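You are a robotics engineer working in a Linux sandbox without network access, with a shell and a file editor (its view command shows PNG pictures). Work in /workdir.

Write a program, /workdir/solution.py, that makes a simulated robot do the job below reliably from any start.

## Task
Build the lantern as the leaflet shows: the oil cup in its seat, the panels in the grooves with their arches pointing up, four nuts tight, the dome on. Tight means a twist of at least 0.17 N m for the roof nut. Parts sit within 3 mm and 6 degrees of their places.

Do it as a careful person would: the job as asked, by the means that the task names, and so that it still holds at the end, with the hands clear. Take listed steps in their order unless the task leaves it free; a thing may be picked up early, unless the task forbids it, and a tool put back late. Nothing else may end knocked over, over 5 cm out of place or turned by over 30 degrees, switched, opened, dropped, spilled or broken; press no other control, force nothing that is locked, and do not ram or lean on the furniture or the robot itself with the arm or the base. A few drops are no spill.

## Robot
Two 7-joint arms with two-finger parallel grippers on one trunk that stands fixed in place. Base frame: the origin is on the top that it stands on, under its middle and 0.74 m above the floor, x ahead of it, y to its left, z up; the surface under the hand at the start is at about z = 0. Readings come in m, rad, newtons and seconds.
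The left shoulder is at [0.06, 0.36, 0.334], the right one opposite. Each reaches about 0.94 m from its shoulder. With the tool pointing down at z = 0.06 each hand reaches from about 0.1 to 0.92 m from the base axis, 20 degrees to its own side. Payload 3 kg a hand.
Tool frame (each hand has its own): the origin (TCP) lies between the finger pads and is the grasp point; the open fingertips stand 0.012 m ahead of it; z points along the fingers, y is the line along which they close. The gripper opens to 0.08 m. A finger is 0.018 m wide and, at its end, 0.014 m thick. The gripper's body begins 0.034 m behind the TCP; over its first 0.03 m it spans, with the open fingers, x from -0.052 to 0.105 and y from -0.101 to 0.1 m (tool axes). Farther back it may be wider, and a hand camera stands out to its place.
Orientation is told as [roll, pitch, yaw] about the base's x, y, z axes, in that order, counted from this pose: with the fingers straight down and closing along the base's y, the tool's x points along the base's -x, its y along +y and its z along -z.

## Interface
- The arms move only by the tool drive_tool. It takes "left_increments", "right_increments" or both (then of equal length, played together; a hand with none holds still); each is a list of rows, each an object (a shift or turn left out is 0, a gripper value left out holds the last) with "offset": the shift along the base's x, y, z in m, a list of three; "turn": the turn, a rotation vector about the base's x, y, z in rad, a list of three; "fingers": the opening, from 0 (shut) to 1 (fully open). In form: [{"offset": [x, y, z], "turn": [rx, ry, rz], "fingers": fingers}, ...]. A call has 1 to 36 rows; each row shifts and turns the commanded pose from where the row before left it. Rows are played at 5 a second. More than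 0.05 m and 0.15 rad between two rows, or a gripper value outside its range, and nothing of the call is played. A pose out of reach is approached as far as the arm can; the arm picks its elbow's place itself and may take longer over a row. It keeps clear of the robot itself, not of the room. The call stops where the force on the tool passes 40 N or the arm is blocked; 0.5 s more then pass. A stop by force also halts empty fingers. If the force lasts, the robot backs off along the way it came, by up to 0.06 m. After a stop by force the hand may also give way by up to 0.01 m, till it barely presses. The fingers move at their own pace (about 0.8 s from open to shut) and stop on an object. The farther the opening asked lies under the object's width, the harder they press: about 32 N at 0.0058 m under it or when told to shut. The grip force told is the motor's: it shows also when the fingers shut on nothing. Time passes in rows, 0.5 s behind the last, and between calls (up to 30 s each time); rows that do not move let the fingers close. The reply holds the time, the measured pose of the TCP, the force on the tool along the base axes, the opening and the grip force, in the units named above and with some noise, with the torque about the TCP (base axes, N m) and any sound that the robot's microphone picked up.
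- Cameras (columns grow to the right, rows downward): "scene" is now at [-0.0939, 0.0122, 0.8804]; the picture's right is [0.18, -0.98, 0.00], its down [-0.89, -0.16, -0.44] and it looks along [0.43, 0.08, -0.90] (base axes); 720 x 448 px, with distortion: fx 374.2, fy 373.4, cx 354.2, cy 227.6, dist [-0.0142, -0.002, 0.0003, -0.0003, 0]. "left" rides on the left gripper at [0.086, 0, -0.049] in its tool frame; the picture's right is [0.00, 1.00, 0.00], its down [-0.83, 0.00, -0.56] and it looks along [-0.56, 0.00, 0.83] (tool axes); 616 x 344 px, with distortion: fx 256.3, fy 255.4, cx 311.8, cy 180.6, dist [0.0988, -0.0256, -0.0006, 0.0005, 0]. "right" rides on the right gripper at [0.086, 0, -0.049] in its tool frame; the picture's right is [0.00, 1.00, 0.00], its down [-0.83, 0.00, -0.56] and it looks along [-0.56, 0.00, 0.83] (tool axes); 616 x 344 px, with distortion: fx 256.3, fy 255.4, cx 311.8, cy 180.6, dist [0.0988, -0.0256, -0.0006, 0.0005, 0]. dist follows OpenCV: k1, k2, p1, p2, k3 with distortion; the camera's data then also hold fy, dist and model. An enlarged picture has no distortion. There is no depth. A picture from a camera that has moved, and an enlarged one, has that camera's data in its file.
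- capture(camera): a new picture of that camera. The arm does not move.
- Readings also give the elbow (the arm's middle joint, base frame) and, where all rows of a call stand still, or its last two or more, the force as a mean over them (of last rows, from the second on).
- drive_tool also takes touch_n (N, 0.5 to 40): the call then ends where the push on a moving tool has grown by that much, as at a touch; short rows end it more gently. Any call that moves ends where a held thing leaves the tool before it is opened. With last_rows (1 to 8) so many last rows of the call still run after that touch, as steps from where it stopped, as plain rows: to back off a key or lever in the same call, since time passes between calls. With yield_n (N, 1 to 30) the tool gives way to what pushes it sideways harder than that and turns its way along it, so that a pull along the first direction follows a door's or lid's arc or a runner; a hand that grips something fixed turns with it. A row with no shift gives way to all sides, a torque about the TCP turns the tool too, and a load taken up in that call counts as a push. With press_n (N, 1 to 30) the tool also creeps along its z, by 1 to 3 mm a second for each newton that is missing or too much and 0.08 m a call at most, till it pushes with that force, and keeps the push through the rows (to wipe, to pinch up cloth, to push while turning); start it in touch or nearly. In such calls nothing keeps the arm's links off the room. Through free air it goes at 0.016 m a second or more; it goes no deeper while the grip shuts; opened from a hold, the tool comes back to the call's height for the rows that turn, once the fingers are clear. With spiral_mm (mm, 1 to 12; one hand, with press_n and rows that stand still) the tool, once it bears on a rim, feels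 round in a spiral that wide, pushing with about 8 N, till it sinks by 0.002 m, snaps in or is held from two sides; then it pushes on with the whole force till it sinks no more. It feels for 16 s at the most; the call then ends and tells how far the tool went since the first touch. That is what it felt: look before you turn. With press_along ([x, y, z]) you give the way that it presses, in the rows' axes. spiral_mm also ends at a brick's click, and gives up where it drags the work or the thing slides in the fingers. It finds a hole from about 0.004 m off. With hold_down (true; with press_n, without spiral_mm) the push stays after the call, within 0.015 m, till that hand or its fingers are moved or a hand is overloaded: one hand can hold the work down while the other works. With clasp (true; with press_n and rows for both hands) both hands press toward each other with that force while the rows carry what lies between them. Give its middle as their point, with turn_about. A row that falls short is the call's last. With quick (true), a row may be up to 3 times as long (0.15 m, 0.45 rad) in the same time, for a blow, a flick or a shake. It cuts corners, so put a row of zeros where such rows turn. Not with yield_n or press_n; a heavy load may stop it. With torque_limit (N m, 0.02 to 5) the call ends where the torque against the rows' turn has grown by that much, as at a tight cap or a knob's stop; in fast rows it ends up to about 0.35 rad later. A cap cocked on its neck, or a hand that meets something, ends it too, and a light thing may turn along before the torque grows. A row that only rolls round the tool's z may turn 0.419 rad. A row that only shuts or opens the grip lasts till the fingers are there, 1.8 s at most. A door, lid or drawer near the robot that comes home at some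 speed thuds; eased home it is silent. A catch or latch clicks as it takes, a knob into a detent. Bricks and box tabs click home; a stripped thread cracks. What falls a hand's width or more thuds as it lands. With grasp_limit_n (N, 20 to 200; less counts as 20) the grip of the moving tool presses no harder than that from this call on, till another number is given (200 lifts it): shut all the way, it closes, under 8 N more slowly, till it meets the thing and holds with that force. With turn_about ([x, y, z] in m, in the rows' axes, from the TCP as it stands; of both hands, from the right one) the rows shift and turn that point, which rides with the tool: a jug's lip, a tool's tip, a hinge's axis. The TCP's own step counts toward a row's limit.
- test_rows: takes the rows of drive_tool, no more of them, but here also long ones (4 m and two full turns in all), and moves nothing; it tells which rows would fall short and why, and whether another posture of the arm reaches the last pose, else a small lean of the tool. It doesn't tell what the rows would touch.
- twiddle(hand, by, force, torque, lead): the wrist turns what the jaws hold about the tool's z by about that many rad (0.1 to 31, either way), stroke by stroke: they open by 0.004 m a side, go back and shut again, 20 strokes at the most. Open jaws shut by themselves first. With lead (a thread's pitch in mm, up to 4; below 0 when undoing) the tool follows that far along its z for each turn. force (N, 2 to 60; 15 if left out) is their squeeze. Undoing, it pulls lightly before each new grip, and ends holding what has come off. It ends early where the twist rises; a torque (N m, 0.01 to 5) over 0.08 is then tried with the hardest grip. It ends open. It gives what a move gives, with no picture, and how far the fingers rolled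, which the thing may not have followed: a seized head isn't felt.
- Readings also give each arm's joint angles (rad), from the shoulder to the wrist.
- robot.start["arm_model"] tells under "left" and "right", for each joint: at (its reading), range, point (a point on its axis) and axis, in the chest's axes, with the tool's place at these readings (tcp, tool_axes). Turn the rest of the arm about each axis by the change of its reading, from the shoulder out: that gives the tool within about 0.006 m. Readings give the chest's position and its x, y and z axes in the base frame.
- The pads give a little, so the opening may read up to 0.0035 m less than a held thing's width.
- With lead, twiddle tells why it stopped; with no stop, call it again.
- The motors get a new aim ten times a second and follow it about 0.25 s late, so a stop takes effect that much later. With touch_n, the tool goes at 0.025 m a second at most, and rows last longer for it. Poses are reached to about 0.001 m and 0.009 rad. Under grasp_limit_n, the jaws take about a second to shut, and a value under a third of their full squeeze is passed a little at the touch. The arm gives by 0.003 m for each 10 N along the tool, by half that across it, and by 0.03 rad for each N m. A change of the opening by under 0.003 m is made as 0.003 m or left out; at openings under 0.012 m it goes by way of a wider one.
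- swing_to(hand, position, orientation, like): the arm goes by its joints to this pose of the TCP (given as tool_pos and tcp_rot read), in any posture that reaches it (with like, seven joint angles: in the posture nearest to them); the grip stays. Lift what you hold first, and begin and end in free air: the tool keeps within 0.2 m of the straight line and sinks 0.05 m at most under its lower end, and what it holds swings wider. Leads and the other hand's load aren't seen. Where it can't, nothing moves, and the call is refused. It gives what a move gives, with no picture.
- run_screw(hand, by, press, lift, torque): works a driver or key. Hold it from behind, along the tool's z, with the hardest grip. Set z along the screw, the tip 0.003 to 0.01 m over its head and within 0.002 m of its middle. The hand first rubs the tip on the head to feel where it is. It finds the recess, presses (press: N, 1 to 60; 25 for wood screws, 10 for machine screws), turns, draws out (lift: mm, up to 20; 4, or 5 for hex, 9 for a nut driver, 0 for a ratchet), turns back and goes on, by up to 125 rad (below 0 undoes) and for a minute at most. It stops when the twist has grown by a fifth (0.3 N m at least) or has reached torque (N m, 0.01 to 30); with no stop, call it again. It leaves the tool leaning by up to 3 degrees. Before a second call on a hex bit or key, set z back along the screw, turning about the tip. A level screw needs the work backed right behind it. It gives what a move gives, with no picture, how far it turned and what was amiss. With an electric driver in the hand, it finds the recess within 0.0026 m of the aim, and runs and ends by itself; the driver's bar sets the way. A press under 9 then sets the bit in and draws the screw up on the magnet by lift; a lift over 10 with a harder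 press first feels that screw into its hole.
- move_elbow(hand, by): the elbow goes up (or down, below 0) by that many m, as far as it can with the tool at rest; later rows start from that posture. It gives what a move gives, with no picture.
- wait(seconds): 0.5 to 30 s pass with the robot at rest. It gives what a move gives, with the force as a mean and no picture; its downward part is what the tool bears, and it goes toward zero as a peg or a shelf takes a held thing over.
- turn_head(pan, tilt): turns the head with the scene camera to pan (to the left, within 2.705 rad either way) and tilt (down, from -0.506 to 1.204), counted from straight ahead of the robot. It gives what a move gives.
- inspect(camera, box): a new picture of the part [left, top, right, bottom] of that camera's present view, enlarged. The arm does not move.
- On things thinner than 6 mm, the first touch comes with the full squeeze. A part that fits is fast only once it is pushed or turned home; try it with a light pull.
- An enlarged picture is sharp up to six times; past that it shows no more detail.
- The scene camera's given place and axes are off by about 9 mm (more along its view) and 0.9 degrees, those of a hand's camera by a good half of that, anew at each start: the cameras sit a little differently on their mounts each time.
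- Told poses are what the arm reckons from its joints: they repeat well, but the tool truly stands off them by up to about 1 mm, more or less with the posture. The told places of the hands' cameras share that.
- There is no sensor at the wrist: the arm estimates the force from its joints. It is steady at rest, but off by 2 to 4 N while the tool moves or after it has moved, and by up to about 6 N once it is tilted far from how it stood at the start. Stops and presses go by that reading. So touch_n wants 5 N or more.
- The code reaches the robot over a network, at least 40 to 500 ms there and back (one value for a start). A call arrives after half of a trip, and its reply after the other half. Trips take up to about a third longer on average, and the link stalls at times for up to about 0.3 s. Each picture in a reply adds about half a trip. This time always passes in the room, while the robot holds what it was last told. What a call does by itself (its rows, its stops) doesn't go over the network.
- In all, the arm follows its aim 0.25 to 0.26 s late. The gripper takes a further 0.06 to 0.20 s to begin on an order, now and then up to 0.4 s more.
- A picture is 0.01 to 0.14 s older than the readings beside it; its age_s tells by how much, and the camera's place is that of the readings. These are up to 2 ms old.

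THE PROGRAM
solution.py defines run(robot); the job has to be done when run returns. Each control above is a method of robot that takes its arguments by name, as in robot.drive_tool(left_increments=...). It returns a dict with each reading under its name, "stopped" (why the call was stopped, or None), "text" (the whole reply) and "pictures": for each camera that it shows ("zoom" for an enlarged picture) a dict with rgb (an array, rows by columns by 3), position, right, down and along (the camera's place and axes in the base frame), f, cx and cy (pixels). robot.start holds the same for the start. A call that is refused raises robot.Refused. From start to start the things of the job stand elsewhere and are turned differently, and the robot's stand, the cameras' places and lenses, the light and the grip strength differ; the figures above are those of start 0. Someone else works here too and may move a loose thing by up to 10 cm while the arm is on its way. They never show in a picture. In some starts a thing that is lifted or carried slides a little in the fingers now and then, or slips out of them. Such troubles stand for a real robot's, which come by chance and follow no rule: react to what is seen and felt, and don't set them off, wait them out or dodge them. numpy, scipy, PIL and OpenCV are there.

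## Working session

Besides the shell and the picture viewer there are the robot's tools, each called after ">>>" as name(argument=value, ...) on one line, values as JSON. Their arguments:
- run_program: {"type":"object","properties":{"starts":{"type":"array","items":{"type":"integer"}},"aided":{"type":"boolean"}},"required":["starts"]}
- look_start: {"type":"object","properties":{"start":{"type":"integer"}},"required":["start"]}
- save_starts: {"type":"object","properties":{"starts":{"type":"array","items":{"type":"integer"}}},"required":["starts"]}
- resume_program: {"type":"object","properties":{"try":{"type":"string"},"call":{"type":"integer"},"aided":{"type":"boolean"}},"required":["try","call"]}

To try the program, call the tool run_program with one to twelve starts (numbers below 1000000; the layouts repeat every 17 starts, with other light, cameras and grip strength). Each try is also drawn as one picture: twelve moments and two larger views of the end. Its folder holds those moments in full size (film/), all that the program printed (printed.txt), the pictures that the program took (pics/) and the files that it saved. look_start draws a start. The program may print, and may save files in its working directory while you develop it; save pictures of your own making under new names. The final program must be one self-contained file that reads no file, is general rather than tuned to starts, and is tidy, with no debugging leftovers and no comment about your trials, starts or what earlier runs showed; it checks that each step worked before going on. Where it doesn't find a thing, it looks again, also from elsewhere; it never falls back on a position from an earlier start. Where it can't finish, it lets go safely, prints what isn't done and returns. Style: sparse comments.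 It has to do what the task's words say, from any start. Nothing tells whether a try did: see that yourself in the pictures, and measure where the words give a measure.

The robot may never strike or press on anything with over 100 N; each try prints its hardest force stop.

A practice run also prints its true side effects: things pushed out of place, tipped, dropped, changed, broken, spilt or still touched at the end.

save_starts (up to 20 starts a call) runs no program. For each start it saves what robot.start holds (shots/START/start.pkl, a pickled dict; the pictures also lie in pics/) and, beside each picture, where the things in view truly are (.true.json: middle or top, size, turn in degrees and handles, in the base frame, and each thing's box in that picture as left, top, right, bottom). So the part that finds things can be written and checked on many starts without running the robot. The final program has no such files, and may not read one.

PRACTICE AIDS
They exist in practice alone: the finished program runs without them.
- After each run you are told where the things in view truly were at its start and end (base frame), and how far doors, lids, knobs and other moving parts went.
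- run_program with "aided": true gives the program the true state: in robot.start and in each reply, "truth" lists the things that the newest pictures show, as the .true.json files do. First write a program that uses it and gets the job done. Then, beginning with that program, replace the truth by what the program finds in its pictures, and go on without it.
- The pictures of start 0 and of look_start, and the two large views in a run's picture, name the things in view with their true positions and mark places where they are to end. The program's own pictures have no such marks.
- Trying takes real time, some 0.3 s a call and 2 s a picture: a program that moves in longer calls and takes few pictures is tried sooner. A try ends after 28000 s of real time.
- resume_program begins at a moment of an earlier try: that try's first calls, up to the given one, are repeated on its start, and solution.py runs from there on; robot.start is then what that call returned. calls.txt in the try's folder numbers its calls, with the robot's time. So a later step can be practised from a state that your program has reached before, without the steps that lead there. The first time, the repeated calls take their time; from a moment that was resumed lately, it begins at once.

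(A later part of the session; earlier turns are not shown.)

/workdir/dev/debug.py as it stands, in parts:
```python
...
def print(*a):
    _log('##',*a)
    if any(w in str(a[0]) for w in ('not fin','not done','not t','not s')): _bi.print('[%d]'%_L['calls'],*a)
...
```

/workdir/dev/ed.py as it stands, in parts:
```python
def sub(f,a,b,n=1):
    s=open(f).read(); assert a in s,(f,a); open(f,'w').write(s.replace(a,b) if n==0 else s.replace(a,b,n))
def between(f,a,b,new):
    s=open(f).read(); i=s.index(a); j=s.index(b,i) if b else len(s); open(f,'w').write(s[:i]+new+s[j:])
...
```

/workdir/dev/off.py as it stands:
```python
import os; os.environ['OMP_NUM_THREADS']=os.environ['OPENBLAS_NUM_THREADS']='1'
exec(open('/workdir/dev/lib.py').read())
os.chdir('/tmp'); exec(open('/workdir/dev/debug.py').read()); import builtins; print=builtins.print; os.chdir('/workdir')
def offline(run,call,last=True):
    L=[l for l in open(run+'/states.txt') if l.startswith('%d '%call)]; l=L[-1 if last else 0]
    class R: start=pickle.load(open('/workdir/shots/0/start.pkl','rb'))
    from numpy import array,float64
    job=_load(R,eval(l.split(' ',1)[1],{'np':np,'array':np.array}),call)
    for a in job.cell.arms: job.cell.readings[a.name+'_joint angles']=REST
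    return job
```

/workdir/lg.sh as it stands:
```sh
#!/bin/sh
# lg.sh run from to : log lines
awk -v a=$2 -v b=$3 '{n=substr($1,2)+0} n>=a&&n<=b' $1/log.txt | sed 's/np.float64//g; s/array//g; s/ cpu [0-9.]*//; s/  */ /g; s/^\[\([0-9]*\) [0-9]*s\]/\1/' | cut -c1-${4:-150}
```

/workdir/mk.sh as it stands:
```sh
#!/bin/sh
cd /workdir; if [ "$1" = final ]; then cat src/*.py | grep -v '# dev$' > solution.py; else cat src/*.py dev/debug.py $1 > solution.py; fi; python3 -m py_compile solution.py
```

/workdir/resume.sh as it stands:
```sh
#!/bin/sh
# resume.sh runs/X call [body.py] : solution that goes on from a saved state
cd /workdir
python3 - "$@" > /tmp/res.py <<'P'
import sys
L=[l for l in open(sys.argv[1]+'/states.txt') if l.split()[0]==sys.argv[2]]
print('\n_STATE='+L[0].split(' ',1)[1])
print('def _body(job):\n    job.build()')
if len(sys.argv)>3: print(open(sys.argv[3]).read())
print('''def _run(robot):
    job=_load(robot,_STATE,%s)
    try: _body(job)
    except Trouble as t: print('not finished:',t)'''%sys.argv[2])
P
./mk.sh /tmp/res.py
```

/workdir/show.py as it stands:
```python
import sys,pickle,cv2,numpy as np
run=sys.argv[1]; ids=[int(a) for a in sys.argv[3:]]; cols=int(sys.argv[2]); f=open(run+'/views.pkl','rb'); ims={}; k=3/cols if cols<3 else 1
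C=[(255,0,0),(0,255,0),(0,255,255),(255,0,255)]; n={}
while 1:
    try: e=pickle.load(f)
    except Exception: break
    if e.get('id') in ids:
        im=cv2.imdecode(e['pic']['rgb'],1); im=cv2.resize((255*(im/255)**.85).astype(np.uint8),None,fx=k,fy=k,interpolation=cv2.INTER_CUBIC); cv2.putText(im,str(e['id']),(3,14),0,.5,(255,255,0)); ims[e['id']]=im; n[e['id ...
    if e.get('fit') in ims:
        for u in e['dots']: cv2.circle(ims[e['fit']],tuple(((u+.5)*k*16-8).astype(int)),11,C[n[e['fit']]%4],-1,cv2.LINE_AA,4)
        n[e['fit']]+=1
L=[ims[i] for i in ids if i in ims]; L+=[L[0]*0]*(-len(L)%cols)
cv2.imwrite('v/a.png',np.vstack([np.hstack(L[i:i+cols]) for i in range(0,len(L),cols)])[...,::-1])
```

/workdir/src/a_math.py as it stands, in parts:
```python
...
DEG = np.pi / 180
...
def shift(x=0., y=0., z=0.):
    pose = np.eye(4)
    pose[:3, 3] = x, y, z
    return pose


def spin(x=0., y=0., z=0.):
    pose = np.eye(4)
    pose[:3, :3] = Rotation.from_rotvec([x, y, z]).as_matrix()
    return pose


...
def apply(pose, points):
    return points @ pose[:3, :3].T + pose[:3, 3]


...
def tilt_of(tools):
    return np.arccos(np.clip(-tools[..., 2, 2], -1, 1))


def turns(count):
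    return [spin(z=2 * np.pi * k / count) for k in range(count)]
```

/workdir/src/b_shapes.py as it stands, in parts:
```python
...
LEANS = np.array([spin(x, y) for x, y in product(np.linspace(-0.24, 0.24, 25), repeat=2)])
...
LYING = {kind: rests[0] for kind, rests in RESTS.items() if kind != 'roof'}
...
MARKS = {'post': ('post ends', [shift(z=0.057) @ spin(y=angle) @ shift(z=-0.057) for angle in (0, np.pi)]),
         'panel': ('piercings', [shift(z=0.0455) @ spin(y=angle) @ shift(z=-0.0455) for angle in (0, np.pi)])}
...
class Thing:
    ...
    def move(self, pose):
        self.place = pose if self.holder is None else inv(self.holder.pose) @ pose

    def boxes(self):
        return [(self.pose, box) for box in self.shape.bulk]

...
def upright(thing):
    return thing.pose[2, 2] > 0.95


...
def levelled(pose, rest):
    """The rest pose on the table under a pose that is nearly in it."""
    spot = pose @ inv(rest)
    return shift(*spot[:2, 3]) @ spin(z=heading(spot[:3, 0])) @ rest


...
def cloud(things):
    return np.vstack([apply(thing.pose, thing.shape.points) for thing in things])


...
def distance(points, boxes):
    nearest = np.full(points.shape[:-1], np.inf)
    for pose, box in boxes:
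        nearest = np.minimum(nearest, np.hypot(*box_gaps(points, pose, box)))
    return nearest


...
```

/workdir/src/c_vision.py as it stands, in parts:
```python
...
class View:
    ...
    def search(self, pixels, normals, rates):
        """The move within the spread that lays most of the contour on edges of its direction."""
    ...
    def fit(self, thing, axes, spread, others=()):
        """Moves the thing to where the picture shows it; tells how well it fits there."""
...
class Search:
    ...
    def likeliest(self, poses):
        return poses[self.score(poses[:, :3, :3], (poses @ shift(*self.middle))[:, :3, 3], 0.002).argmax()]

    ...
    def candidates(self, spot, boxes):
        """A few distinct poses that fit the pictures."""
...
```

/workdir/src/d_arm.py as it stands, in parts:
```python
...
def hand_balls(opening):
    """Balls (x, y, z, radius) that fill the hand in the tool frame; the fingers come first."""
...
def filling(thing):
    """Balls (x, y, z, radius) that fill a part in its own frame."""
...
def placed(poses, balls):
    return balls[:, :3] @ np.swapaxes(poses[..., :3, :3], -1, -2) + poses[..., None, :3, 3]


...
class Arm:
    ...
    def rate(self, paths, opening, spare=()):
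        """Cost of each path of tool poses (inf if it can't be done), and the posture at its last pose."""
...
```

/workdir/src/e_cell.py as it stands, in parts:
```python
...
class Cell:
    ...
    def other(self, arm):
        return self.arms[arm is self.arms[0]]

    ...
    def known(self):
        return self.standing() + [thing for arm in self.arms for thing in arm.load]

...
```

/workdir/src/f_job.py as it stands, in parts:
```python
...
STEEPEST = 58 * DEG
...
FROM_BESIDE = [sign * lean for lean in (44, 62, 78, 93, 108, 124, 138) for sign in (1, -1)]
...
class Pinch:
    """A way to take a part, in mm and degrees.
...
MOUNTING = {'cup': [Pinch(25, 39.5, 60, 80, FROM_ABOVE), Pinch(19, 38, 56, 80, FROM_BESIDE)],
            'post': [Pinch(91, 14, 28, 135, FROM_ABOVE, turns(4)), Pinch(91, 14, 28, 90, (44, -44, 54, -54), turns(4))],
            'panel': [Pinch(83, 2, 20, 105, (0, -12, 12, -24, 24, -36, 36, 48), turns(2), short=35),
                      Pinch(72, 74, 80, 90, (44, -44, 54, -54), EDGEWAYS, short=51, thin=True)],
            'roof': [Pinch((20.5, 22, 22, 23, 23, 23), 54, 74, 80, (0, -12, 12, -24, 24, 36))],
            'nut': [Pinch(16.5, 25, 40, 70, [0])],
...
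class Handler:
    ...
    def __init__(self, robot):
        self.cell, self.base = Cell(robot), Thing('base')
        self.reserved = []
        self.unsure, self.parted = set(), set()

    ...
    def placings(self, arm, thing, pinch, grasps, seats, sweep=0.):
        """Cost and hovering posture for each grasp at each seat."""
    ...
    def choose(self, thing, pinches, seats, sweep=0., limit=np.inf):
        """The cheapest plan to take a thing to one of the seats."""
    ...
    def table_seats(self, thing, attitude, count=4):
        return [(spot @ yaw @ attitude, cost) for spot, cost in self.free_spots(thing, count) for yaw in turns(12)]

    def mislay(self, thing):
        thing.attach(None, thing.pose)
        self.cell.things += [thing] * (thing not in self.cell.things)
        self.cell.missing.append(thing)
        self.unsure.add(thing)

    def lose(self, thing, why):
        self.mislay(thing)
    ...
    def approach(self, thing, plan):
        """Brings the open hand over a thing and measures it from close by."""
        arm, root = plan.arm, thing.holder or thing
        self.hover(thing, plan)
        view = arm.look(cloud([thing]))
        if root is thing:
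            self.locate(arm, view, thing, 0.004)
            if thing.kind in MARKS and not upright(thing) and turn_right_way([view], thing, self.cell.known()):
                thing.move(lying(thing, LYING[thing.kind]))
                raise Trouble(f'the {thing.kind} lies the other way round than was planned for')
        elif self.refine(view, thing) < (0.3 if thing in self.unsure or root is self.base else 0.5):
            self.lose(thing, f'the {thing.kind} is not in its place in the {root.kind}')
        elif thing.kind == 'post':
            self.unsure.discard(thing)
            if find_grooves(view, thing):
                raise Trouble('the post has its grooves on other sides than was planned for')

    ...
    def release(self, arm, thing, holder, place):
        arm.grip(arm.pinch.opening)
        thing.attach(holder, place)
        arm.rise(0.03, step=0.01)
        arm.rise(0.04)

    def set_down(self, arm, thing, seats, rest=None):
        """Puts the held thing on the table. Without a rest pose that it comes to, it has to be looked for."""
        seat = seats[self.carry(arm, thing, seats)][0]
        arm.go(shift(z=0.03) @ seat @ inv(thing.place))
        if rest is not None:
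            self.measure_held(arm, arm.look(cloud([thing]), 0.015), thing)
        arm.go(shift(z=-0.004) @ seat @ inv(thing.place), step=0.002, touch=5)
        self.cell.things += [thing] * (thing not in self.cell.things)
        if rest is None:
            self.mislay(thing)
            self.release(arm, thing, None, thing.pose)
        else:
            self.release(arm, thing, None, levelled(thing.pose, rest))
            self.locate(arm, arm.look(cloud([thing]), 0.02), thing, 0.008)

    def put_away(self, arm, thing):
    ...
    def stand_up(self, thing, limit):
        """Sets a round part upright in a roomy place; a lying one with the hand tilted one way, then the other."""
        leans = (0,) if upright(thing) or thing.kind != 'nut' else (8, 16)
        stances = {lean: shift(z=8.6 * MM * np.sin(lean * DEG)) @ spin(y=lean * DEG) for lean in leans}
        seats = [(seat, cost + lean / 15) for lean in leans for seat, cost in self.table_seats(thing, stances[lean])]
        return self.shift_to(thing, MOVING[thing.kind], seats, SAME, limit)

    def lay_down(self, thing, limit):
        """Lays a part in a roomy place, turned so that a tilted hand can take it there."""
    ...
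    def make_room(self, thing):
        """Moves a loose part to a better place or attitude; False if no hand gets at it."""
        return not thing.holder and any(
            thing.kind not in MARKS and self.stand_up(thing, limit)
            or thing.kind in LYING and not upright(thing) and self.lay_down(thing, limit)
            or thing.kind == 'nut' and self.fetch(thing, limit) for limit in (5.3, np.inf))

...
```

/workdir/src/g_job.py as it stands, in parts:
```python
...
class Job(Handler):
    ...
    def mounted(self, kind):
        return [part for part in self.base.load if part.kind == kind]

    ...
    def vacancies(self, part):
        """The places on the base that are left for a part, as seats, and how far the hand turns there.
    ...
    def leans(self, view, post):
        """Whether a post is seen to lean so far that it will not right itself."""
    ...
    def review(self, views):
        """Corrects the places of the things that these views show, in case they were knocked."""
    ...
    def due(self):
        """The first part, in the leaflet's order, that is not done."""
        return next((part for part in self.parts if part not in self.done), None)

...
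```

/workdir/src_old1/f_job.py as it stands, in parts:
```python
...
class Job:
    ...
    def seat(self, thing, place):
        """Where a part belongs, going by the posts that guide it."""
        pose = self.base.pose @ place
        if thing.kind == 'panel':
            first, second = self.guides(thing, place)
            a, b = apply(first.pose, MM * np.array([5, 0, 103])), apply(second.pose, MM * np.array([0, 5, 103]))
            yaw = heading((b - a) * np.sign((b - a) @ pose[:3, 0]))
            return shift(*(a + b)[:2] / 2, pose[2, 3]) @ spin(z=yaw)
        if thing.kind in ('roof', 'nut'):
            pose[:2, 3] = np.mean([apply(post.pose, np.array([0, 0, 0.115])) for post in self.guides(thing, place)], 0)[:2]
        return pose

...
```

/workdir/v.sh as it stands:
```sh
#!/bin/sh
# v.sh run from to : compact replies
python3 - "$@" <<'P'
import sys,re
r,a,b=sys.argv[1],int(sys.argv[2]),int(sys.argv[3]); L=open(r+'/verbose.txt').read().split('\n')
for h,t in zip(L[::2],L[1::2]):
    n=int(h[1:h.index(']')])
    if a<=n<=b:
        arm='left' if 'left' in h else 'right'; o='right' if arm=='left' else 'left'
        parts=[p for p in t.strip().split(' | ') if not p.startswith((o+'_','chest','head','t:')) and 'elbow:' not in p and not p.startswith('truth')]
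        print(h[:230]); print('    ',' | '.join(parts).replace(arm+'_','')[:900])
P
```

```bash
cd /workdir; ./lg.sh runs/047_start91 636 686 135 | grep -v -e "panel\*" -e recover | awk '!/merit/ || $3>0.5' | head -50; python3 show.py runs/047_start91 3 655 657 659 662 672 685
```

```text
636 ## FAULT panel [446. 288. 132.]
637 HEARD drive_tool thud
638 ## trouble: the held thing left the tool (injected)
642 seek panel
659 fit v654 panel rack 0.91 mv [0.7 0.9 0. ] [ 0. 0. -0.] err [ 1.4 0.7 -0. ] 0.5 tilt 0.0/0
659 fit v654 panel rack 0.92 mv [-0. 0. 0.] [ 0. 0. -0.2] err [ 1.3 0.7 -0. ] 0.3 tilt 0.0/0
659 fit v656 panel rack 0.95 mv [0.6 0.8 0. ] [ 0. 0. -0.] err [ 1.2 0.6 -0. ] 0.5 tilt 0.0/0
659 fit v656 panel rack 0.95 mv [-0. 0. 0.] [ 0. 0. -0.1] err [ 1.2 0.6 -0. ] 0.4 tilt 0.0/0
659 fit v659 panel rack 0.91 mv [-0. -0.6 0. ] [ 0. 0. -0.] err [ 0.6 -0.8 -0. ] 0.5 tilt 0.0/0
659 fit v659 panel rack 0.91 mv [-0. -0. 0.] [ 0. 0. -0.] err [ 0.6 -0.8 -0. ] 0.5 tilt 0.0/0
659 candidates (([0.46, 0.5 , 0.01]), [654, 656, 659])
659 merit 0.52 (0.57 -0.09) [408. 497. 58.] tilt 151 err [-15.9 8.6 6.3] 0.9 tilt 151.5/3
659 merit 0.66 (0.67 -0.02) [425. 490. 53.] tilt 175 err [0.7 1.9 1.3] 0.2 tilt 175.0/3
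659 choose ('panel', 3.34, 'left', ([-0.25, -0.23, -0.07, 2.69, -0.12, 0.74, 0.88]), 'pinch 0 tilt 5')
659 approach panel 
661 fit v661 panel 0.82 mv [-3.8 -5.2 0. ] [ 0. -0. 0.] err [-3.1 -3.3 5.8] 0.3 tilt 5.0/3
663 fit v663 panel 0.59 mv [1.3 1. 0. ] [-0. -0. 0.2] err [-1.7 -2.3 5.8] 0.5 tilt 5.0/3
663 take panel 
671 insert left panel 
672 fit v672 base 0.74 mv [-0.5 -1.5 0. ] [ 0. 0. -0.1] err [-0.1 -0.7 0. ] 0.4 tilt 0.0/0
675 fit v675 base 0.69 mv [0.3 0.4 0. ] [ 0. 0. -0.] err [ 0.2 -0.3 0. ] 0.4 tilt 0.0/0
676 fit v676 base 0.62 mv [0.3 0.2 0. ] [ 0. 0. -0.1] err [ 0.5 -0.2 0. ] 0.2 tilt 0.0/0
676 fit v676 post 0.66 mv [-0.3 0. -0. ] [ 0.2 -0.1 -0.8] err [-0.3 -1.3 -0.5] -0.2 tilt 0.3/0
676 fit v676 post 0.70 mv [-0.1 -0.1 0. ] [-0.1 0.2 -1.4] err [-0.4 -1.3 -0.5] -1.0 tilt 0.3/1
681 ## panel left [-0.2 0.6 0.4] [-0.6 -1.7 0.5]
681 release left panel base 
685 fit v685 base 0.55 mv [-0.1 -0.3 -0. ] [ 0. 0. -0.1] err [ 0.4 -0.5 0. ] 0.1 tilt 0.0/0
685 fit v685 panel 0.87 mv [-0.9 0.6 0. ] [ 0.4 0.6 -0.3] err [-2.5 -4.6 -6.5] 0.6 tilt 0.7/4
685 fit v685 panel 0.77 mv [ 0.1 -0.1 -1. ] [0. 0. 0.] err [-1.9 -5. -0.5] 0.9 tilt 0.0/4
685 fit v685 panel 0.76 mv [ 0.2 -0.1 -2.9] [0. 0. 0.] err [-1.8 -5.1 5.6] 0.9 tilt 0.0/4
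685 fit v685 panel 0.66 mv [ 0.3 -0.2 0.3] [0. 0. 0.] err [-1.7 -5.1 16.8] 0.9 tilt 0.0/4
685 fit v685 panel 0.61 mv [ 0.3 -0.2 -3.8] [0. 0. 0.] err [-1.7 -5.1 20.7] 0.9 tilt 0.0/4
685 fit v685 panel 0.54 mv [ 0.3 -0.2 -2.4] [0. 0. 0.] err [-1.7 -5.2 30.1] 0.9 tilt 0.0/4
685 fit v685 post 0.34 mv [ 0.1 -0.2 0. ] [-0.3 0. 2.4] err [ 1.8 1.9 -0.5] 2.5 tilt 0.3/3
685 fit v685 post 0.67 mv [0.2 0.5 0. ] [ 2.8 -1.5 -0.3] err [ 0.3 -0.4 -0.6] -0.2 tilt 3.2/3
685 doubt_posts
685 straighten post
```

View /workdir/v/a.png

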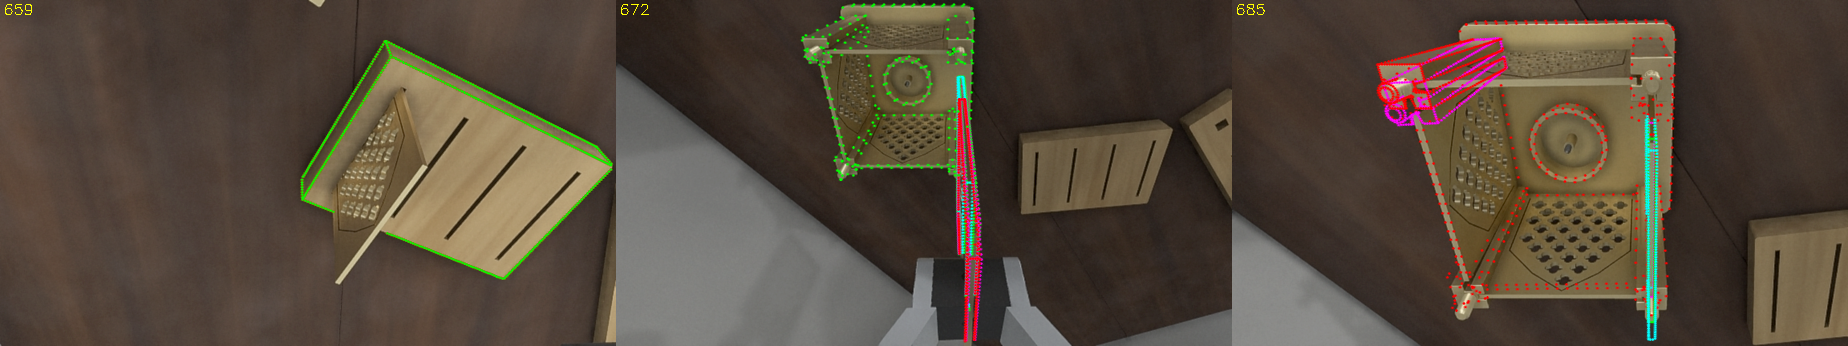

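```bash
cd /workdir; cp -r src src_old9; cat dev/ed.py; cat > /tmp/e.py <<'E'
exec(open('/workdir/dev/ed.py').read())
# locate: second opinion
between(F,"        support = view.fit(thing, shift(*cloud([thing]).mean(0)), [spread","        shown = view.outline",
'''        axes, tried = shift(*cloud([thing]).mean(0)), []
        for play in (0.002, spread):
            thing.move(before)
            support = view.fit(thing, axes, [play, play, rise, 0, 0, spins * play * 12], self.cell.known())
            tried.append((support + 2 * play, thing.pose))
        support, pose = max(tried, key=lambda entry: entry[0])
        thing.move(shift(z=before[2, 3] - pose[2, 3]) @ pose)
''')
E
sed -n '/^def between/,$p' dev/ed.py
```

```text
def sub(f,a,b,n=1):
    s=open(f).read(); assert a in s,(f,a); open(f,'w').write(s.replace(a,b) if n==0 else s.replace(a,b,n))
def between(f,a,b,new):
    s=open(f).read(); i=s.index(a); j=s.index(b,i) if b else len(s); open(f,'w').write(s[:i]+new+s[j:])
A,B,C,D,E,F,G=['/workdir/src/'+n+'.py' for n in 'a_math b_shapes c_vision d_arm e_cell f_job g_job'.split()]
def between(f,a,b,new):
    s=open(f).read(); i=s.index(a); j=s.index(b,i) if b else len(s); open(f,'w').write(s[:i]+new+s[j:])
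A,B,C,D,E,F,G=['/workdir/src/'+n+'.py' for n in 'a_math b_shapes c_vision d_arm e_cell f_job g_job'.split()]
```

```bash
cd /workdir; cat >> /tmp/e.py <<'E'
# vacancies move to the handler
s=open(G).read(); i=s.index("    def vacancies"); j=s.index("    # ------------------------------------------------------------ making ready"); vac=s[i:j]
sub(G,vac,""); sub(G,"STROKE = 0.835\n",""); sub(F,"STEEPEST = 58 * DEG\n","STEEPEST = 58 * DEG\nSTROKE = 0.835\n")
sub(F,"    def placings(",vac+"    def placings(")
between(F,"        seats = self.table_seats(thing, rest)\n        later","        return bool(seats)",
'''        seats, later = self.table_seats(thing, rest, 6), np.inf
        for arm in self.cell.arms:
            costs = self.placings(arm, thing, pinch, grasps, seats)[0]
            if thing.kind in MARKS:
                costs += 0.3 * self.placings(arm, thing, pinch, grasps, *self.vacancies(thing)[1:])[0].min(1)[:, None]
            later = np.minimum(later, costs.min(0))
        seats = [(seat, cost) for (seat, _), cost in zip(seats, later) if np.isfinite(cost)]
''')
sub(F,'''turned so that a tilted hand can take it there."""''','''turned so that a tilted hand can take it on from there."""''')
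sub(F,"for at in (57, 25, 91)],","for at in (57, 25, 91)] + MOUNTING['post'][1:],")
sub(F,"or thing.kind in LYING and not upright(thing) and self.lay_down(thing, limit)","or thing.kind in LYING and (thing.kind in MARKS or not upright(thing)) and self.lay_down(thing, limit)")
sub(F,'''            for arm in self.cell.arms:
                costs, postures = arm.rate(paths, 0, [thing])
                costs += 2 * tilt_of(tools)
''','''            clear = (distance(placed(tools, body), thing.boxes()) - body[:, 3]).min(1) > 0.003
            for arm in self.cell.arms:
                costs, postures = arm.rate(paths, 0, [thing])
                costs += np.where(clear, 2 * tilt_of(tools), np.inf)
''')
sub(F,"        balls = filling(thing)\n        spots, low","        balls, body = filling(thing), hand_balls(0)[8:]\n        spots, low")
sub(D,"def rate(self, paths, opening, spare=()):","def rate(self, paths, opening, spare=(), least=0.002):")
sub(D,"free = np.flatnonzero(room > 0.002)","free = np.flatnonzero(room > least)")
sub(E,"arm.rate(poses[:, None], 0.08)","arm.rate(poses[:, None], 0.08, least=0.03)")
between(G,"            poses = [(shift(z=up) @ seat, 0.001, 0.1)","            if best[0] > 0.65",
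'''            poses = [(shift(z=up) @ seat, 0.001, 1.3) for seat in seats for up in (0, 0.006)[:1 + (part.kind == 'nut')]]
            poses += [(search.likeliest(seat @ LEANS), 0.002, 1.2) for seat in seats if part.kind in MARKS]
            twins = [apply(other.pose, search.middle) for other in cell.known() if other.kind == part.kind]
            for pose, play, trust in poses + [(pose, 0.002, 1) for pose in search.candidates(spot, cell.boxes())]:
                merit = trust * search.merit(pose, play)
                if merit > best[0] and all(norm(apply(part.pose, search.middle) - twin) > 0.012 for twin in twins):
                    best = merit, part.pose, search
''')
sub(G,'''        if part.kind in MARKS and any(self.leans(view, post) for post in self.mounted('post')):
            self.doubt_posts()
''','''        self.check_posts([view])
''')
sub(G,'''    def doubt_posts(self):''','''    def check_posts(self, views):
        if not self.mounted('roof') and any(self.leans(*pair) for pair in product(views, self.mounted('post'))):
            self.doubt_posts()

    def doubt_posts(self):''')
sub(G,'''            self.review(views)
''','''            self.review(views)
            self.check_posts(views)
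''')
E
python3 /tmp/e.py; ./mk.sh; cat > /tmp/t.py <<'E'
exec(open('/workdir/dev/off.py').read())
job=offline('runs/047_start96',487)
post=job.due()
def st(thing,pinches,seats,rest,limit):
    p=job.choose(thing,pinches,seats,limit=limit); print(len(seats),p.cost,p.arm and p.arm.name,seats[p.seat][0][:3,3].round(2),seats[p.seat][1])
    if p.arm:
        thing.move(seats[p.seat][0]); q=job.choose(thing,MOUNTING['post'],*job.vacancies(thing)[1:]); print(' then',q.cost,q.arm and q.arm.name)
    return bool(p.arm)
job.shift_to=st
print(job.make_room(post))
post.move(shift(.619,.12)@spin(z=.3)); print(job.choose(post,MOUNTING['post'],*job.vacancies(post)[1:]).cost); print(job.make_room(post))
E
python3 /tmp/t.py; head -12 dev/lib.py
```

```text
False
0.5238450993437549
False
import glob,pickle,sys,time
for f in sorted(glob.glob('/workdir/src/*.py')): exec(compile(open(f).read(),f,'exec'))
np.set_printoptions(precision=2,suppress=True,linewidth=170)
def paint(v,P,k=2,col=(255,0,0),im=None,gamma=.75):
    if im is None: im=cv2.resize((255*(v.rgb/255)**gamma).astype(np.uint8),None,fx=k,fy=k,interpolation=cv2.INTER_CUBIC)
    for u in v.project(P):
        if np.all(np.abs(u)<5000): cv2.circle(im,tuple(((u+.5)*k*16-8).astype(int)),12,col,-1,cv2.LINE_AA,4)
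    return im
def sheet(ims,cols,f='/workdir/v/a.png'):
    h=max(i.shape[0] for i in ims); w=max(i.shape[1] for i in ims)
    ims=[np.pad(i,((0,h-i.shape[0]),(0,w-i.shape[1]),(0,0))) for i in ims]; ims+=[ims[0]*0]*(-len(ims)%cols)
    cv2.imwrite(f,np.vstack([np.hstack(ims[i:i+cols]) for i in range(0,len(ims),cols)])[...,::-1])
```

```bash
cd /workdir; cat > /tmp/t.py <<'E'
exec(open('/workdir/dev/off.py').read())
job=offline('runs/047_start96',487)
thing=post=job.due(); rest=LYING['post']; pinch=MOUNTING['post'][-1]
grasps = pinch.grasps(rest, [])[0]
grasps = grasps[(tilt_of(grasps) < STEEPEST) & (np.abs((rest @ grasps)[:, 2, 1]) < 0.01)]
seats=job.table_seats(thing,rest,6); print(len(grasps),[s[0][:2,3].round(2) for s in seats[::12]])
for arm in job.cell.arms:
    c=job.placings(arm,thing,pinch,grasps,seats)[0]; o=job.placings(arm,thing,pinch,grasps,*job.vacancies(thing)[1:])[0].min(1)
    print(arm.name,o,np.isfinite(c).reshape(len(grasps),-1,12).sum(2))
E
python3 /tmp/t.py
```

```text
4 [array([0.5 , 0.38]), array([0.44, 0.42]), array([0.36, 0.44]), array([0.54, 0.32]), array([0.56, 0.14]), array([0.54, 0.44])]
left [4.34  inf 4.56  inf] [[0 0 0 0 0 0]
 [4 3 4 2 2 2]
 [0 0 0 0 0 0]
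 [6 6 6 2 2 2]]
right [1.36  inf 1.58  inf] [[0 0 0 0 0 0]
 [0 0 1 0 1 0]
 [0 0 0 0 0 0]
 [1 2 1 0 1 0]]
```

```bash
cd /workdir; cat > /tmp/e.py <<'E'
exec(open('/workdir/dev/ed.py').read())
sub(F,"'post': [Pinch(at, 14, 26, 70, FROM_BESIDE[2:-2], turns(4)) for at in (57, 25, 91)] + MOUNTING['post'][1:],",
      "'post': MOUNTING['post'] + [Pinch(at, 14, 26, 70, FROM_BESIDE[2:-2], turns(4)) for at in (57, 25, 91)],")
sub(F,"            if thing.kind in MARKS:\n                costs += 0.3","            if thing.kind == 'panel':\n                costs += 0.3")
sub(F,'''            thing.kind not in MARKS and self.stand_up(thing, limit)
            or thing.kind in LYING and (thing.kind in MARKS or not upright(thing)) and self.lay_down(thing, limit)''',
'''            thing.kind != 'panel' and self.stand_up(thing, limit)
            or thing.kind in LYING and not upright(thing) and thing is not self.laid and self.lay_down(thing, limit)''')
sub(F,"Sets a round part upright in a roomy place;","Sets a part upright in a roomy place;")
sub(F,"        self.reserved = []\n        self.unsure","        self.reserved, self.laid = [], None\n        self.unsure")
sub(F,"        self.unsure.add(thing)\n","        self.unsure.add(thing)\n        self.laid = None\n")
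sub(F,"            self.release(arm, thing, None, levelled(thing.pose, rest))\n","            self.release(arm, thing, None, levelled(thing.pose, rest))\n            self.laid = None if upright(thing) else thing\n")
sub(F,'''        elif thing.kind == 'post':
            self.unsure.discard''','''        if thing.kind == 'post' and upright(thing):
            self.unsure.discard''')
E
python3 /tmp/e.py; ./mk.sh; cat > /tmp/t.py <<'E'
exec(open('/workdir/dev/off.py').read())
job=offline('runs/047_start96',487)
post=job.due()
def st(thing,pinches,seats,rest,limit):
    p=job.choose(thing,pinches,seats,limit=limit); print(len(seats),p.cost,p.arm and p.arm.name,seats[p.seat][0][:3,2:].round(2).T,seats[p.seat][1],p.arm and pinches.index(p.pinch))
    if p.arm:
        thing.move(seats[p.seat][0]); q=job.choose(thing,MOUNTING['post'],*job.vacancies(thing)[1:]); print(' then',q.cost,q.arm and q.arm.name)
    return bool(p.arm)
job.shift_to=st
print(job.make_room(post));print(job.make_room(post))
E
python3 /tmp/t.py; cut -d' ' -f1 runs/047_start96/states.txt | tr '\n' ' '; ./resume.sh runs/047_start96 487
```

```text
48 3.6379479272859347 left [[0.   0.   1.  ]
 [0.42 0.44 0.  ]] 0.5550615015036151 1
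 then 1.5556683294696685 left
True
48 1.1990288986338995 left [[0.   0.   1.  ]
 [0.44 0.42 0.  ]] 0.4384062043356602 0
 then 1.1069406988648587 left
True
24 24 24 28 31 51 70 93 114 114 127 152 172 191 205 210 224 248 253 287 292 316 340 351 356 371 389 418 420 423 428 450 469 487 505 524 542 559 578 597 615 634 651 669 
```

>>> resume_program(try="047_start96", call=487, aided=true)

```text
start 96: the program ran to its end; ended at 2026 s after 674 calls; force stops 1, the hardest at 40 N; side effects: jl panel rack tipped; picture: runs/048_start96/film.png
truly, at the start (base frame, m): lantern base middle [0.45, 0.021, 0.009], turned -126.0 degrees; oil cup middle [0.26, -0.09, 0.013], turned -122.0 degrees; lantern roof middle [0.464, -0.188, 0.009], turned -85.0 degrees; grooved post middle [0.249, 0.3, 0.064], turned -125.0 degrees; pierced panel middle [0.375, 0.223, 0.052], turned -107.0 degrees; grooved post middle [0.219, 0.258, 0.064], turned -125.0 degrees; pierced panel middle [0.413, 0.212, 0.052], turned -107.0 degrees; grooved post middle [0.19, 0.215, 0.064], turned -125.0 degrees; pierced panel middle [0.451, 0.2, 0.052], turned -107.0 degrees; grooved post middle [0.16, 0.172, 0.064], turned -125.0 degrees; pierced panel middle [0.49, 0.188, 0.052], turned -107.0 degrees; lantern dome middle [0.355, -0.403, 0.039], turned 165.0 degrees; roof nut middle [0.211, -0.325, 0.012], turned 178.0 degrees; roof nut middle [0.312, -0.186, 0.012], turned -77.0 degrees; roof nut middle [0.348, -0.278, 0.012], turned 53.0 degrees; roof nut middle [0.166, -0.064, 0.012], turned -168.0 degrees
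truly, at the end (base frame, m): lantern base middle [0.459, 0.016, 0.009], turned -134.0 degrees; oil cup middle [0.458, 0.016, 0.026], turned 149.0 degrees; lantern roof middle [0.464, -0.188, 0.009], turned -85.0 degrees; grooved post middle [0.46, -0.042, 0.06], turned 46.0 degrees; pierced panel middle [0.348, 0.136, 0.01], turned -139.0 degrees; grooved post middle [0.458, 0.073, 0.06], turned -134.0 degrees; pierced panel middle [0.342, 0.143, 0.04], turned -139.0 degrees; grooved post middle [0.517, 0.016, 0.06], turned 135.0 degrees; pierced panel middle [0.334, 0.152, 0.078], turned -139.0 degrees; grooved post middle [0.401, 0.015, 0.06], turned -44.0 degrees; pierced panel middle [0.487, 0.045, 0.059], turned 136.0 degrees; lantern dome middle [0.355, -0.403, 0.039], turned 165.0 degrees; roof nut middle [0.221, 0.0, 0.017], turned 29.0 degrees; roof nut middle [0.341, -0.18, 0.017], turned 30.0 degrees; roof nut middle [0.281, 0.099, 0.017], turned -29.0 degrees; roof nut middle [0.598, -0.117, 0.017], turned 91.0 degrees
[1161] not finished: too many troubles in one step
```

```bash
cd /workdir; ./lg.sh runs/048_start96 487 1200 130 | grep -v -e merit -e "fit v" -e recover -e make_room -e "choose.*inf" -e candid -e "5.3)" | cut -c1-110| head -75
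```

```text
487 stand_up post 
487 choose ('post', 3.59, 'left', ([-0.22, 0.27, 0.08, 2.41, 1.25, 0.59, 0.82]), 'pinch 1 tilt 36')
487 approach post 
492 ## votes [0.06 0. ]
492 take post 
498 set_down left post 
503 release left post 
507 choose ('post', 1.31, 'left', ([-0.27, -0.39, 0.06, 2.78, 0.03, 0.75, -3.38]), 'pinch 0 tilt 0')
507 approach post 
511 take post 
519 insert left post 
528 ## post left [0.8 0.2 0.3] [0.6 1.1 1.2]
528 release left post base 
532 choose ('panel', 0.46, 'left', ([ 0.22, -0.02, 0.16, 2.5 , 0.01, 0.67, 1.65]), 'pinch 0 tilt 0')
532 approach panel 
534 ## trouble: the panel stands off the place that was planned for
537 choose ('panel', 0.55, 'left', ([ 0.34, -0.06, 0.07, 2.55, 0.01, 0.66, 1.5 ]), 'pinch 0 tilt 0')
537 approach panel 
539 ## trouble: the panel stands off the place that was planned for
542 choose ('panel', 0.66, 'left', ([ 0.4 , -0.11, 0.01, 2.6 , 0. , 0.65, -1.64]), 'pinch 0 tilt 0')
542 approach panel 
547 take panel 
555 insert left panel 
563 ## panel left [ 0.2 -1.6 79. ] [-1.3 -1.1 2.5]
571 ## panel left [-2.6 -4. 81.5] [-2.6 4.1 2.1]
579 ## panel left [-2.1 -4.9 78.7] [-1.9 4.5 0.8]
581 ## trouble: the panel does not go into its place
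584 insert left panel 
594 ## panel left [ 0.7 0.3 -0.3] [ 0.1 -0.5 -1. ]
594 release left panel base 
598 choose ('panel', 0.71, 'right', ([ 1.03, 0.52, -0.03, 1.7 , 0.02, 0.92, -3.24]), 'pinch 0 tilt 0')
598 approach panel 
602 ## trouble: the panel rack is not where it was
610 identify v610 panel rack 0.00 panel rack 0.00
614 identify v614 panel rack 0.00 panel rack 0.00
618 identify v618 panel rack 0.00 panel rack 0.00
621 identify v621 panel rack 0.00 panel rack 0.00
625 identify v625 panel rack 0.00 panel rack 0.00
642 identify v642 panel rack 0.00 panel rack 0.00
647 identify v647 panel rack 0.00 panel rack 0.00
648 identify v648 
652 identify v652 panel rack 0.00
655 identify v655 panel rack 0.00 panel rack 0.00
655 ## trouble: the panel rack is nowhere to be seen
660 identify v660 panel rack 0.00 panel rack 0.00
664 identify v664 panel rack 0.00 panel rack 0.00
668 identify v668 panel rack 0.00 panel rack 0.00
671 identify v671 panel rack 0.00 panel rack 0.00
675 identify v675 panel rack 0.00 panel rack 0.00
692 identify v692 panel rack 0.00 panel rack 0.00
697 identify v697 panel rack 0.00 panel rack 0.00
698 identify v698 
702 identify v702 panel rack 0.00
705 identify v705 panel rack 0.00 panel rack 0.00
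705 ## trouble: the panel rack is nowhere to be seen
710 identify v710 panel rack 0.00 panel rack 0.00
714 identify v714 panel rack 0.00 panel rack 0.00
718 identify v718 panel rack 0.00 panel rack 0.00
721 identify v721 panel rack 0.00 panel rack 0.00
725 identify v725 panel rack 0.00 panel rack 0.00
743 identify v743 panel rack 0.00 panel rack 0.00
748 identify v748 panel rack 0.00 panel rack 0.00
753 identify v753 panel rack 0.00
756 identify v756 panel rack 0.00 panel rack 0.00
756 ## trouble: the panel rack is nowhere to be seen
761 identify v761 panel rack 0.00 panel rack 0.00
765 identify v765 panel rack 0.00 panel rack 0.00
769 identify v769 panel rack 0.00 panel rack 0.00
772 identify v772 panel rack 0.00 panel rack 0.00
776 identify v776 panel rack 0.00 panel rack 0.00
781 identify v781 
782 identify v782 
795 identify v795 panel rack 0.00 panel rack 0.00
800 identify v800 panel rack 0.00 panel rack 0.00
801 identify v801 
```

View /workdir/runs/048_start96/film.png

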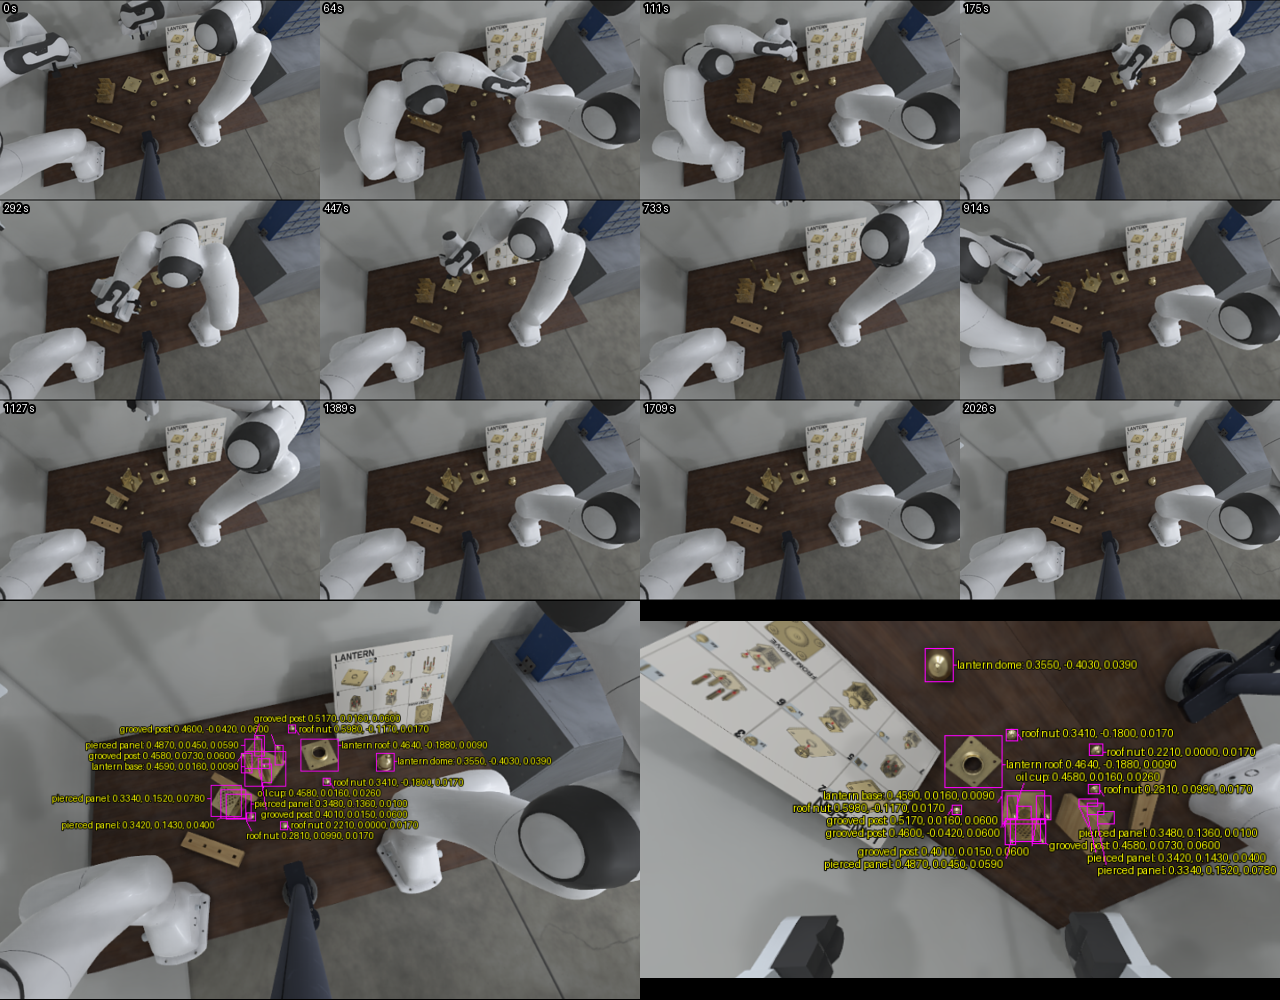

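```bash
cd /workdir; ./lg.sh runs/048_start96 532 556 130 | grep -e "fit v" -e STOP -e HEARD | grep -v "panel\*"| cut -c1-120; ./v.sh runs/048_start96 546 555 | cut -c1-200 | head -24; python3 show.py runs/048_start96 3 534 539 545 547 556 602
```

```text
532 fit v532 base 0.70 mv [ 0.4 -0.1 -0. ] [ 0. 0. -0.1] err [-0.7 0.4 0. ] 0.0 tilt 0.0/0
532 fit v532 base 0.70 mv [ 0.4 -0.1 0. ] [ 0. 0. -0.1] err [-0.7 0.4 0. ] 0.0 tilt 0.0/0
532 fit v532 post 0.81 mv [ 0.5 -0.2 0. ] [-0.5 -0.5 0.2] err [-0.1 0.6 -0.5] 0.2 tilt 0.7/0
532 fit v532 post 0.58 mv [ 0.2 0.1 -1.9] [0. 0. 0.] err [0. 0.5 4.6] 0.0 tilt 0.0/0
532 fit v532 post 0.90 mv [-0. 0. 0.] [-0.2 -0.1 0.6] err [-0.7 0.3 -0.5] -0.4 tilt 0.2/0
532 fit v532 post 0.90 mv [ 0.1 -0. 0. ] [-0.2 -0.1 0.6] err [-0.7 0.2 -0.5] -0.4 tilt 0.3/0
532 fit v532 post 0.87 mv [-0.2 -0.5 0. ] [-0.3 -0.8 -0.4] err [-0.8 -0.4 -0.5] -0.3 tilt 0.9/0
532 fit v532 post 0.87 mv [ 0.1 -0.5 0. ] [-0.3 -0.9 -0.4] err [-0.7 -0.4 -0.5] -0.4 tilt 1.0/0
532 fit v532 post 0.85 mv [-0.3 -0.4 0. ] [-0.4 -0.5 1.4] err [-1.1 -0.5 -0.5] 0.4 tilt 0.7/0
532 fit v532 post 0.85 mv [ 0. -0.5 0. ] [-0.5 -0.8 1.4] err [-1.1 -0.5 -0.5] 0.4 tilt 0.9/0
532 fit v532 post 0.81 mv [ 0.5 -0.2 0. ] [-0.5 -0.5 0.2] err [-0.1 0.6 -0.5] 0.2 tilt 0.7/0
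532 fit v532 post 0.82 mv [ 0.7 -0.4 0. ] [-0.6 -0.6 0.2] err [-0.1 0.5 -0.5] 0.2 tilt 0.8/0
534 fit v534 panel rack 0.15 mv [-0. -1. 0.] [ 0. 0. -1.5] 
534 fit v534 panel rack 0.47 mv [-14. 4.7 0. ] [ 0. 0. -10.] 
539 fit v539 panel rack 0.50 mv [-0.3 0.3 0. ] [ 0. 0. -0.2] 
539 fit v539 panel rack 0.76 mv [-15.8 8.2 0. ] [ 0. 0. -0.2] 
545 fit v545 panel rack 0.92 mv [-1.4 -1. -0. ] [ 0. 0. -0.1] 
545 fit v545 panel rack 0.92 mv [-1.4 -1. 0. ] [ 0. 0. -0.1] 
547 fit v547 panel 0.82 mv [0.1 2.2 0. ] [2.6 5.3 0.2] err [-0.1 1.1 0.3] 0.0 tilt 5.9/6
556 fit v556 base 0.59 mv [-1.2 0.3 0. ] [0. 0. 1.] err [-1.9 0.7 0. ] 1.0 tilt 0.0/0
556 fit v556 base 0.60 mv [-1.2 0.3 0. ] [0. 0. 1.] err [-1.9 0.8 0. ] 1.1 tilt 0.0/0
[546] drive_tool {'left_increments': '2 rows sum [ -1.58  -0.79 -75.1 ] [-0.1  -0.2   0.06] [0.25]'} 
     tool_pos: [0.456, 0.1896, 0.1192] | tcp_rot: [0.004, 0.002, -2.044] | contact_force: [0.2, -0.1, -0.1] | wrist_torque: [-0.11, 0.14, 0.12] | opening: 0.0205 | grasp_force: 0.0 | joint angles: [0.
[548] drive_tool {'left_increments': '1 rows sum [10.32 -3.15 -9.63] [2.6  5.6  0.13] []'} 
     tool_pos: [0.4664, 0.1867, 0.1097] | tcp_rot: [-0.099, -0.007, -2.044] | contact_force: [-0.7, -1.2, 0.3] | wrist_torque: [0.04, 0.1, -0.01] | opening: 0.0205 | grasp_force: 0.1 | joint angles: [
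[549] drive_tool {'left_increments': '6 rows sum [ -2.03   0.74 -21.13] [0.38 0.11 0.13] []', 'touch_n': 7} 
     tool_pos: [0.4652, 0.187, 0.0879] | tcp_rot: [-0.112, 0.0, -2.044] | contact_force: [0.7, -1.1, 0.9] | wrist_torque: [0.07, 0.14, 0.2] | opening: 0.0205 | grasp_force: 0.0 | joint angles: [0.408,
[550] drive_tool {'left_increments': '1 rows sum [0 0 0] [0. 0. 0.] [0.0]'} 
     tool_pos: [0.4651, 0.187, 0.088] | tcp_rot: [-0.11, 0.0, -2.039] | contact_force: [-0.4, -0.7, 1.3] | mean force: [0.06, -0.85, 1.21] | wrist_torque: [0.03, 0.12, 0.08] | opening: 0.002 | grasp_f
[551] drive_tool {'left_increments': '2 rows sum [0. 0. 4.] [0. 0. 0.] []'} 
     tool_pos: [0.4644, 0.1873, 0.0908] | tcp_rot: [-0.107, 0.0, -2.039] | contact_force: [0.0, -0.5, -3.1] | wrist_torque: [-0.14, 0.05, 0.13] | opening: 0.002 | grasp_force: 27.9 | joint angles: [0.
[552] drive_tool {'left_increments': '4 rows sum [ 0.  0. 16.] [0. 0. 0.] []'} 
     tool_pos: [0.4648, 0.1871, 0.1086] | tcp_rot: [-0.105, -0.003, -2.038] | contact_force: [0.1, 0.5, -5.9] | wrist_torque: [-0.37, -0.21, 0.08] | opening: 0.0021 | grasp_force: 27.6 | joint angles:
[553] drive_tool {'left_increments': '3 rows sum [ 0.  0. 85.] [0. 0. 0.] []'} 
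     tool_pos: [0.4643, 0.1866, 0.1929] | tcp_rot: [-0.106, -0.003, -2.038] | contact_force: [-0.3, -0.9, -5.9] | wrist_torque: [-0.14, -0.3, 0.08] | opening: 0.0021 | grasp_force: 27.8 | joint angles
[554] swing_to {'hand': 'left', 'position': [0.464, 0.186, 0.243], 'orientation': [-0.106, -0.004, -2.037], 'like': [0.398, -0.143, 0.009, 2.46, -0.002, 0.931, -1.629]} 
     tool_pos: [0.4644, 0.1866, 0.2436] | tcp_rot: [-0.106, -0.003, -2.038] | contact_force: [0.8, -0.2, -6.7] | wrist_torque: [-0.22, -0.12, 0.2] | opening: 0.0021 | grasp_force: 28.1 | joint angles:
[555] swing_to {'hand': 'left', 'position': [0.419, 0.045, 0.236], 'orientation': [0.0, -0.0, -2.216], 'like': [0.554, -0.075, 0.166, 2.428, 0.018, 0.787, -1.508]} 
     tool_pos: [0.4188, 0.044, 0.2354] | tcp_rot: [-0.002, 0.0, -2.211] | contact_force: [1.2, -1.8, -6.1] | wrist_torque: [-0.12, -0.07, 0.07] | opening: 0.0021 | grasp_force: 28.1 | joint angles: [0
```

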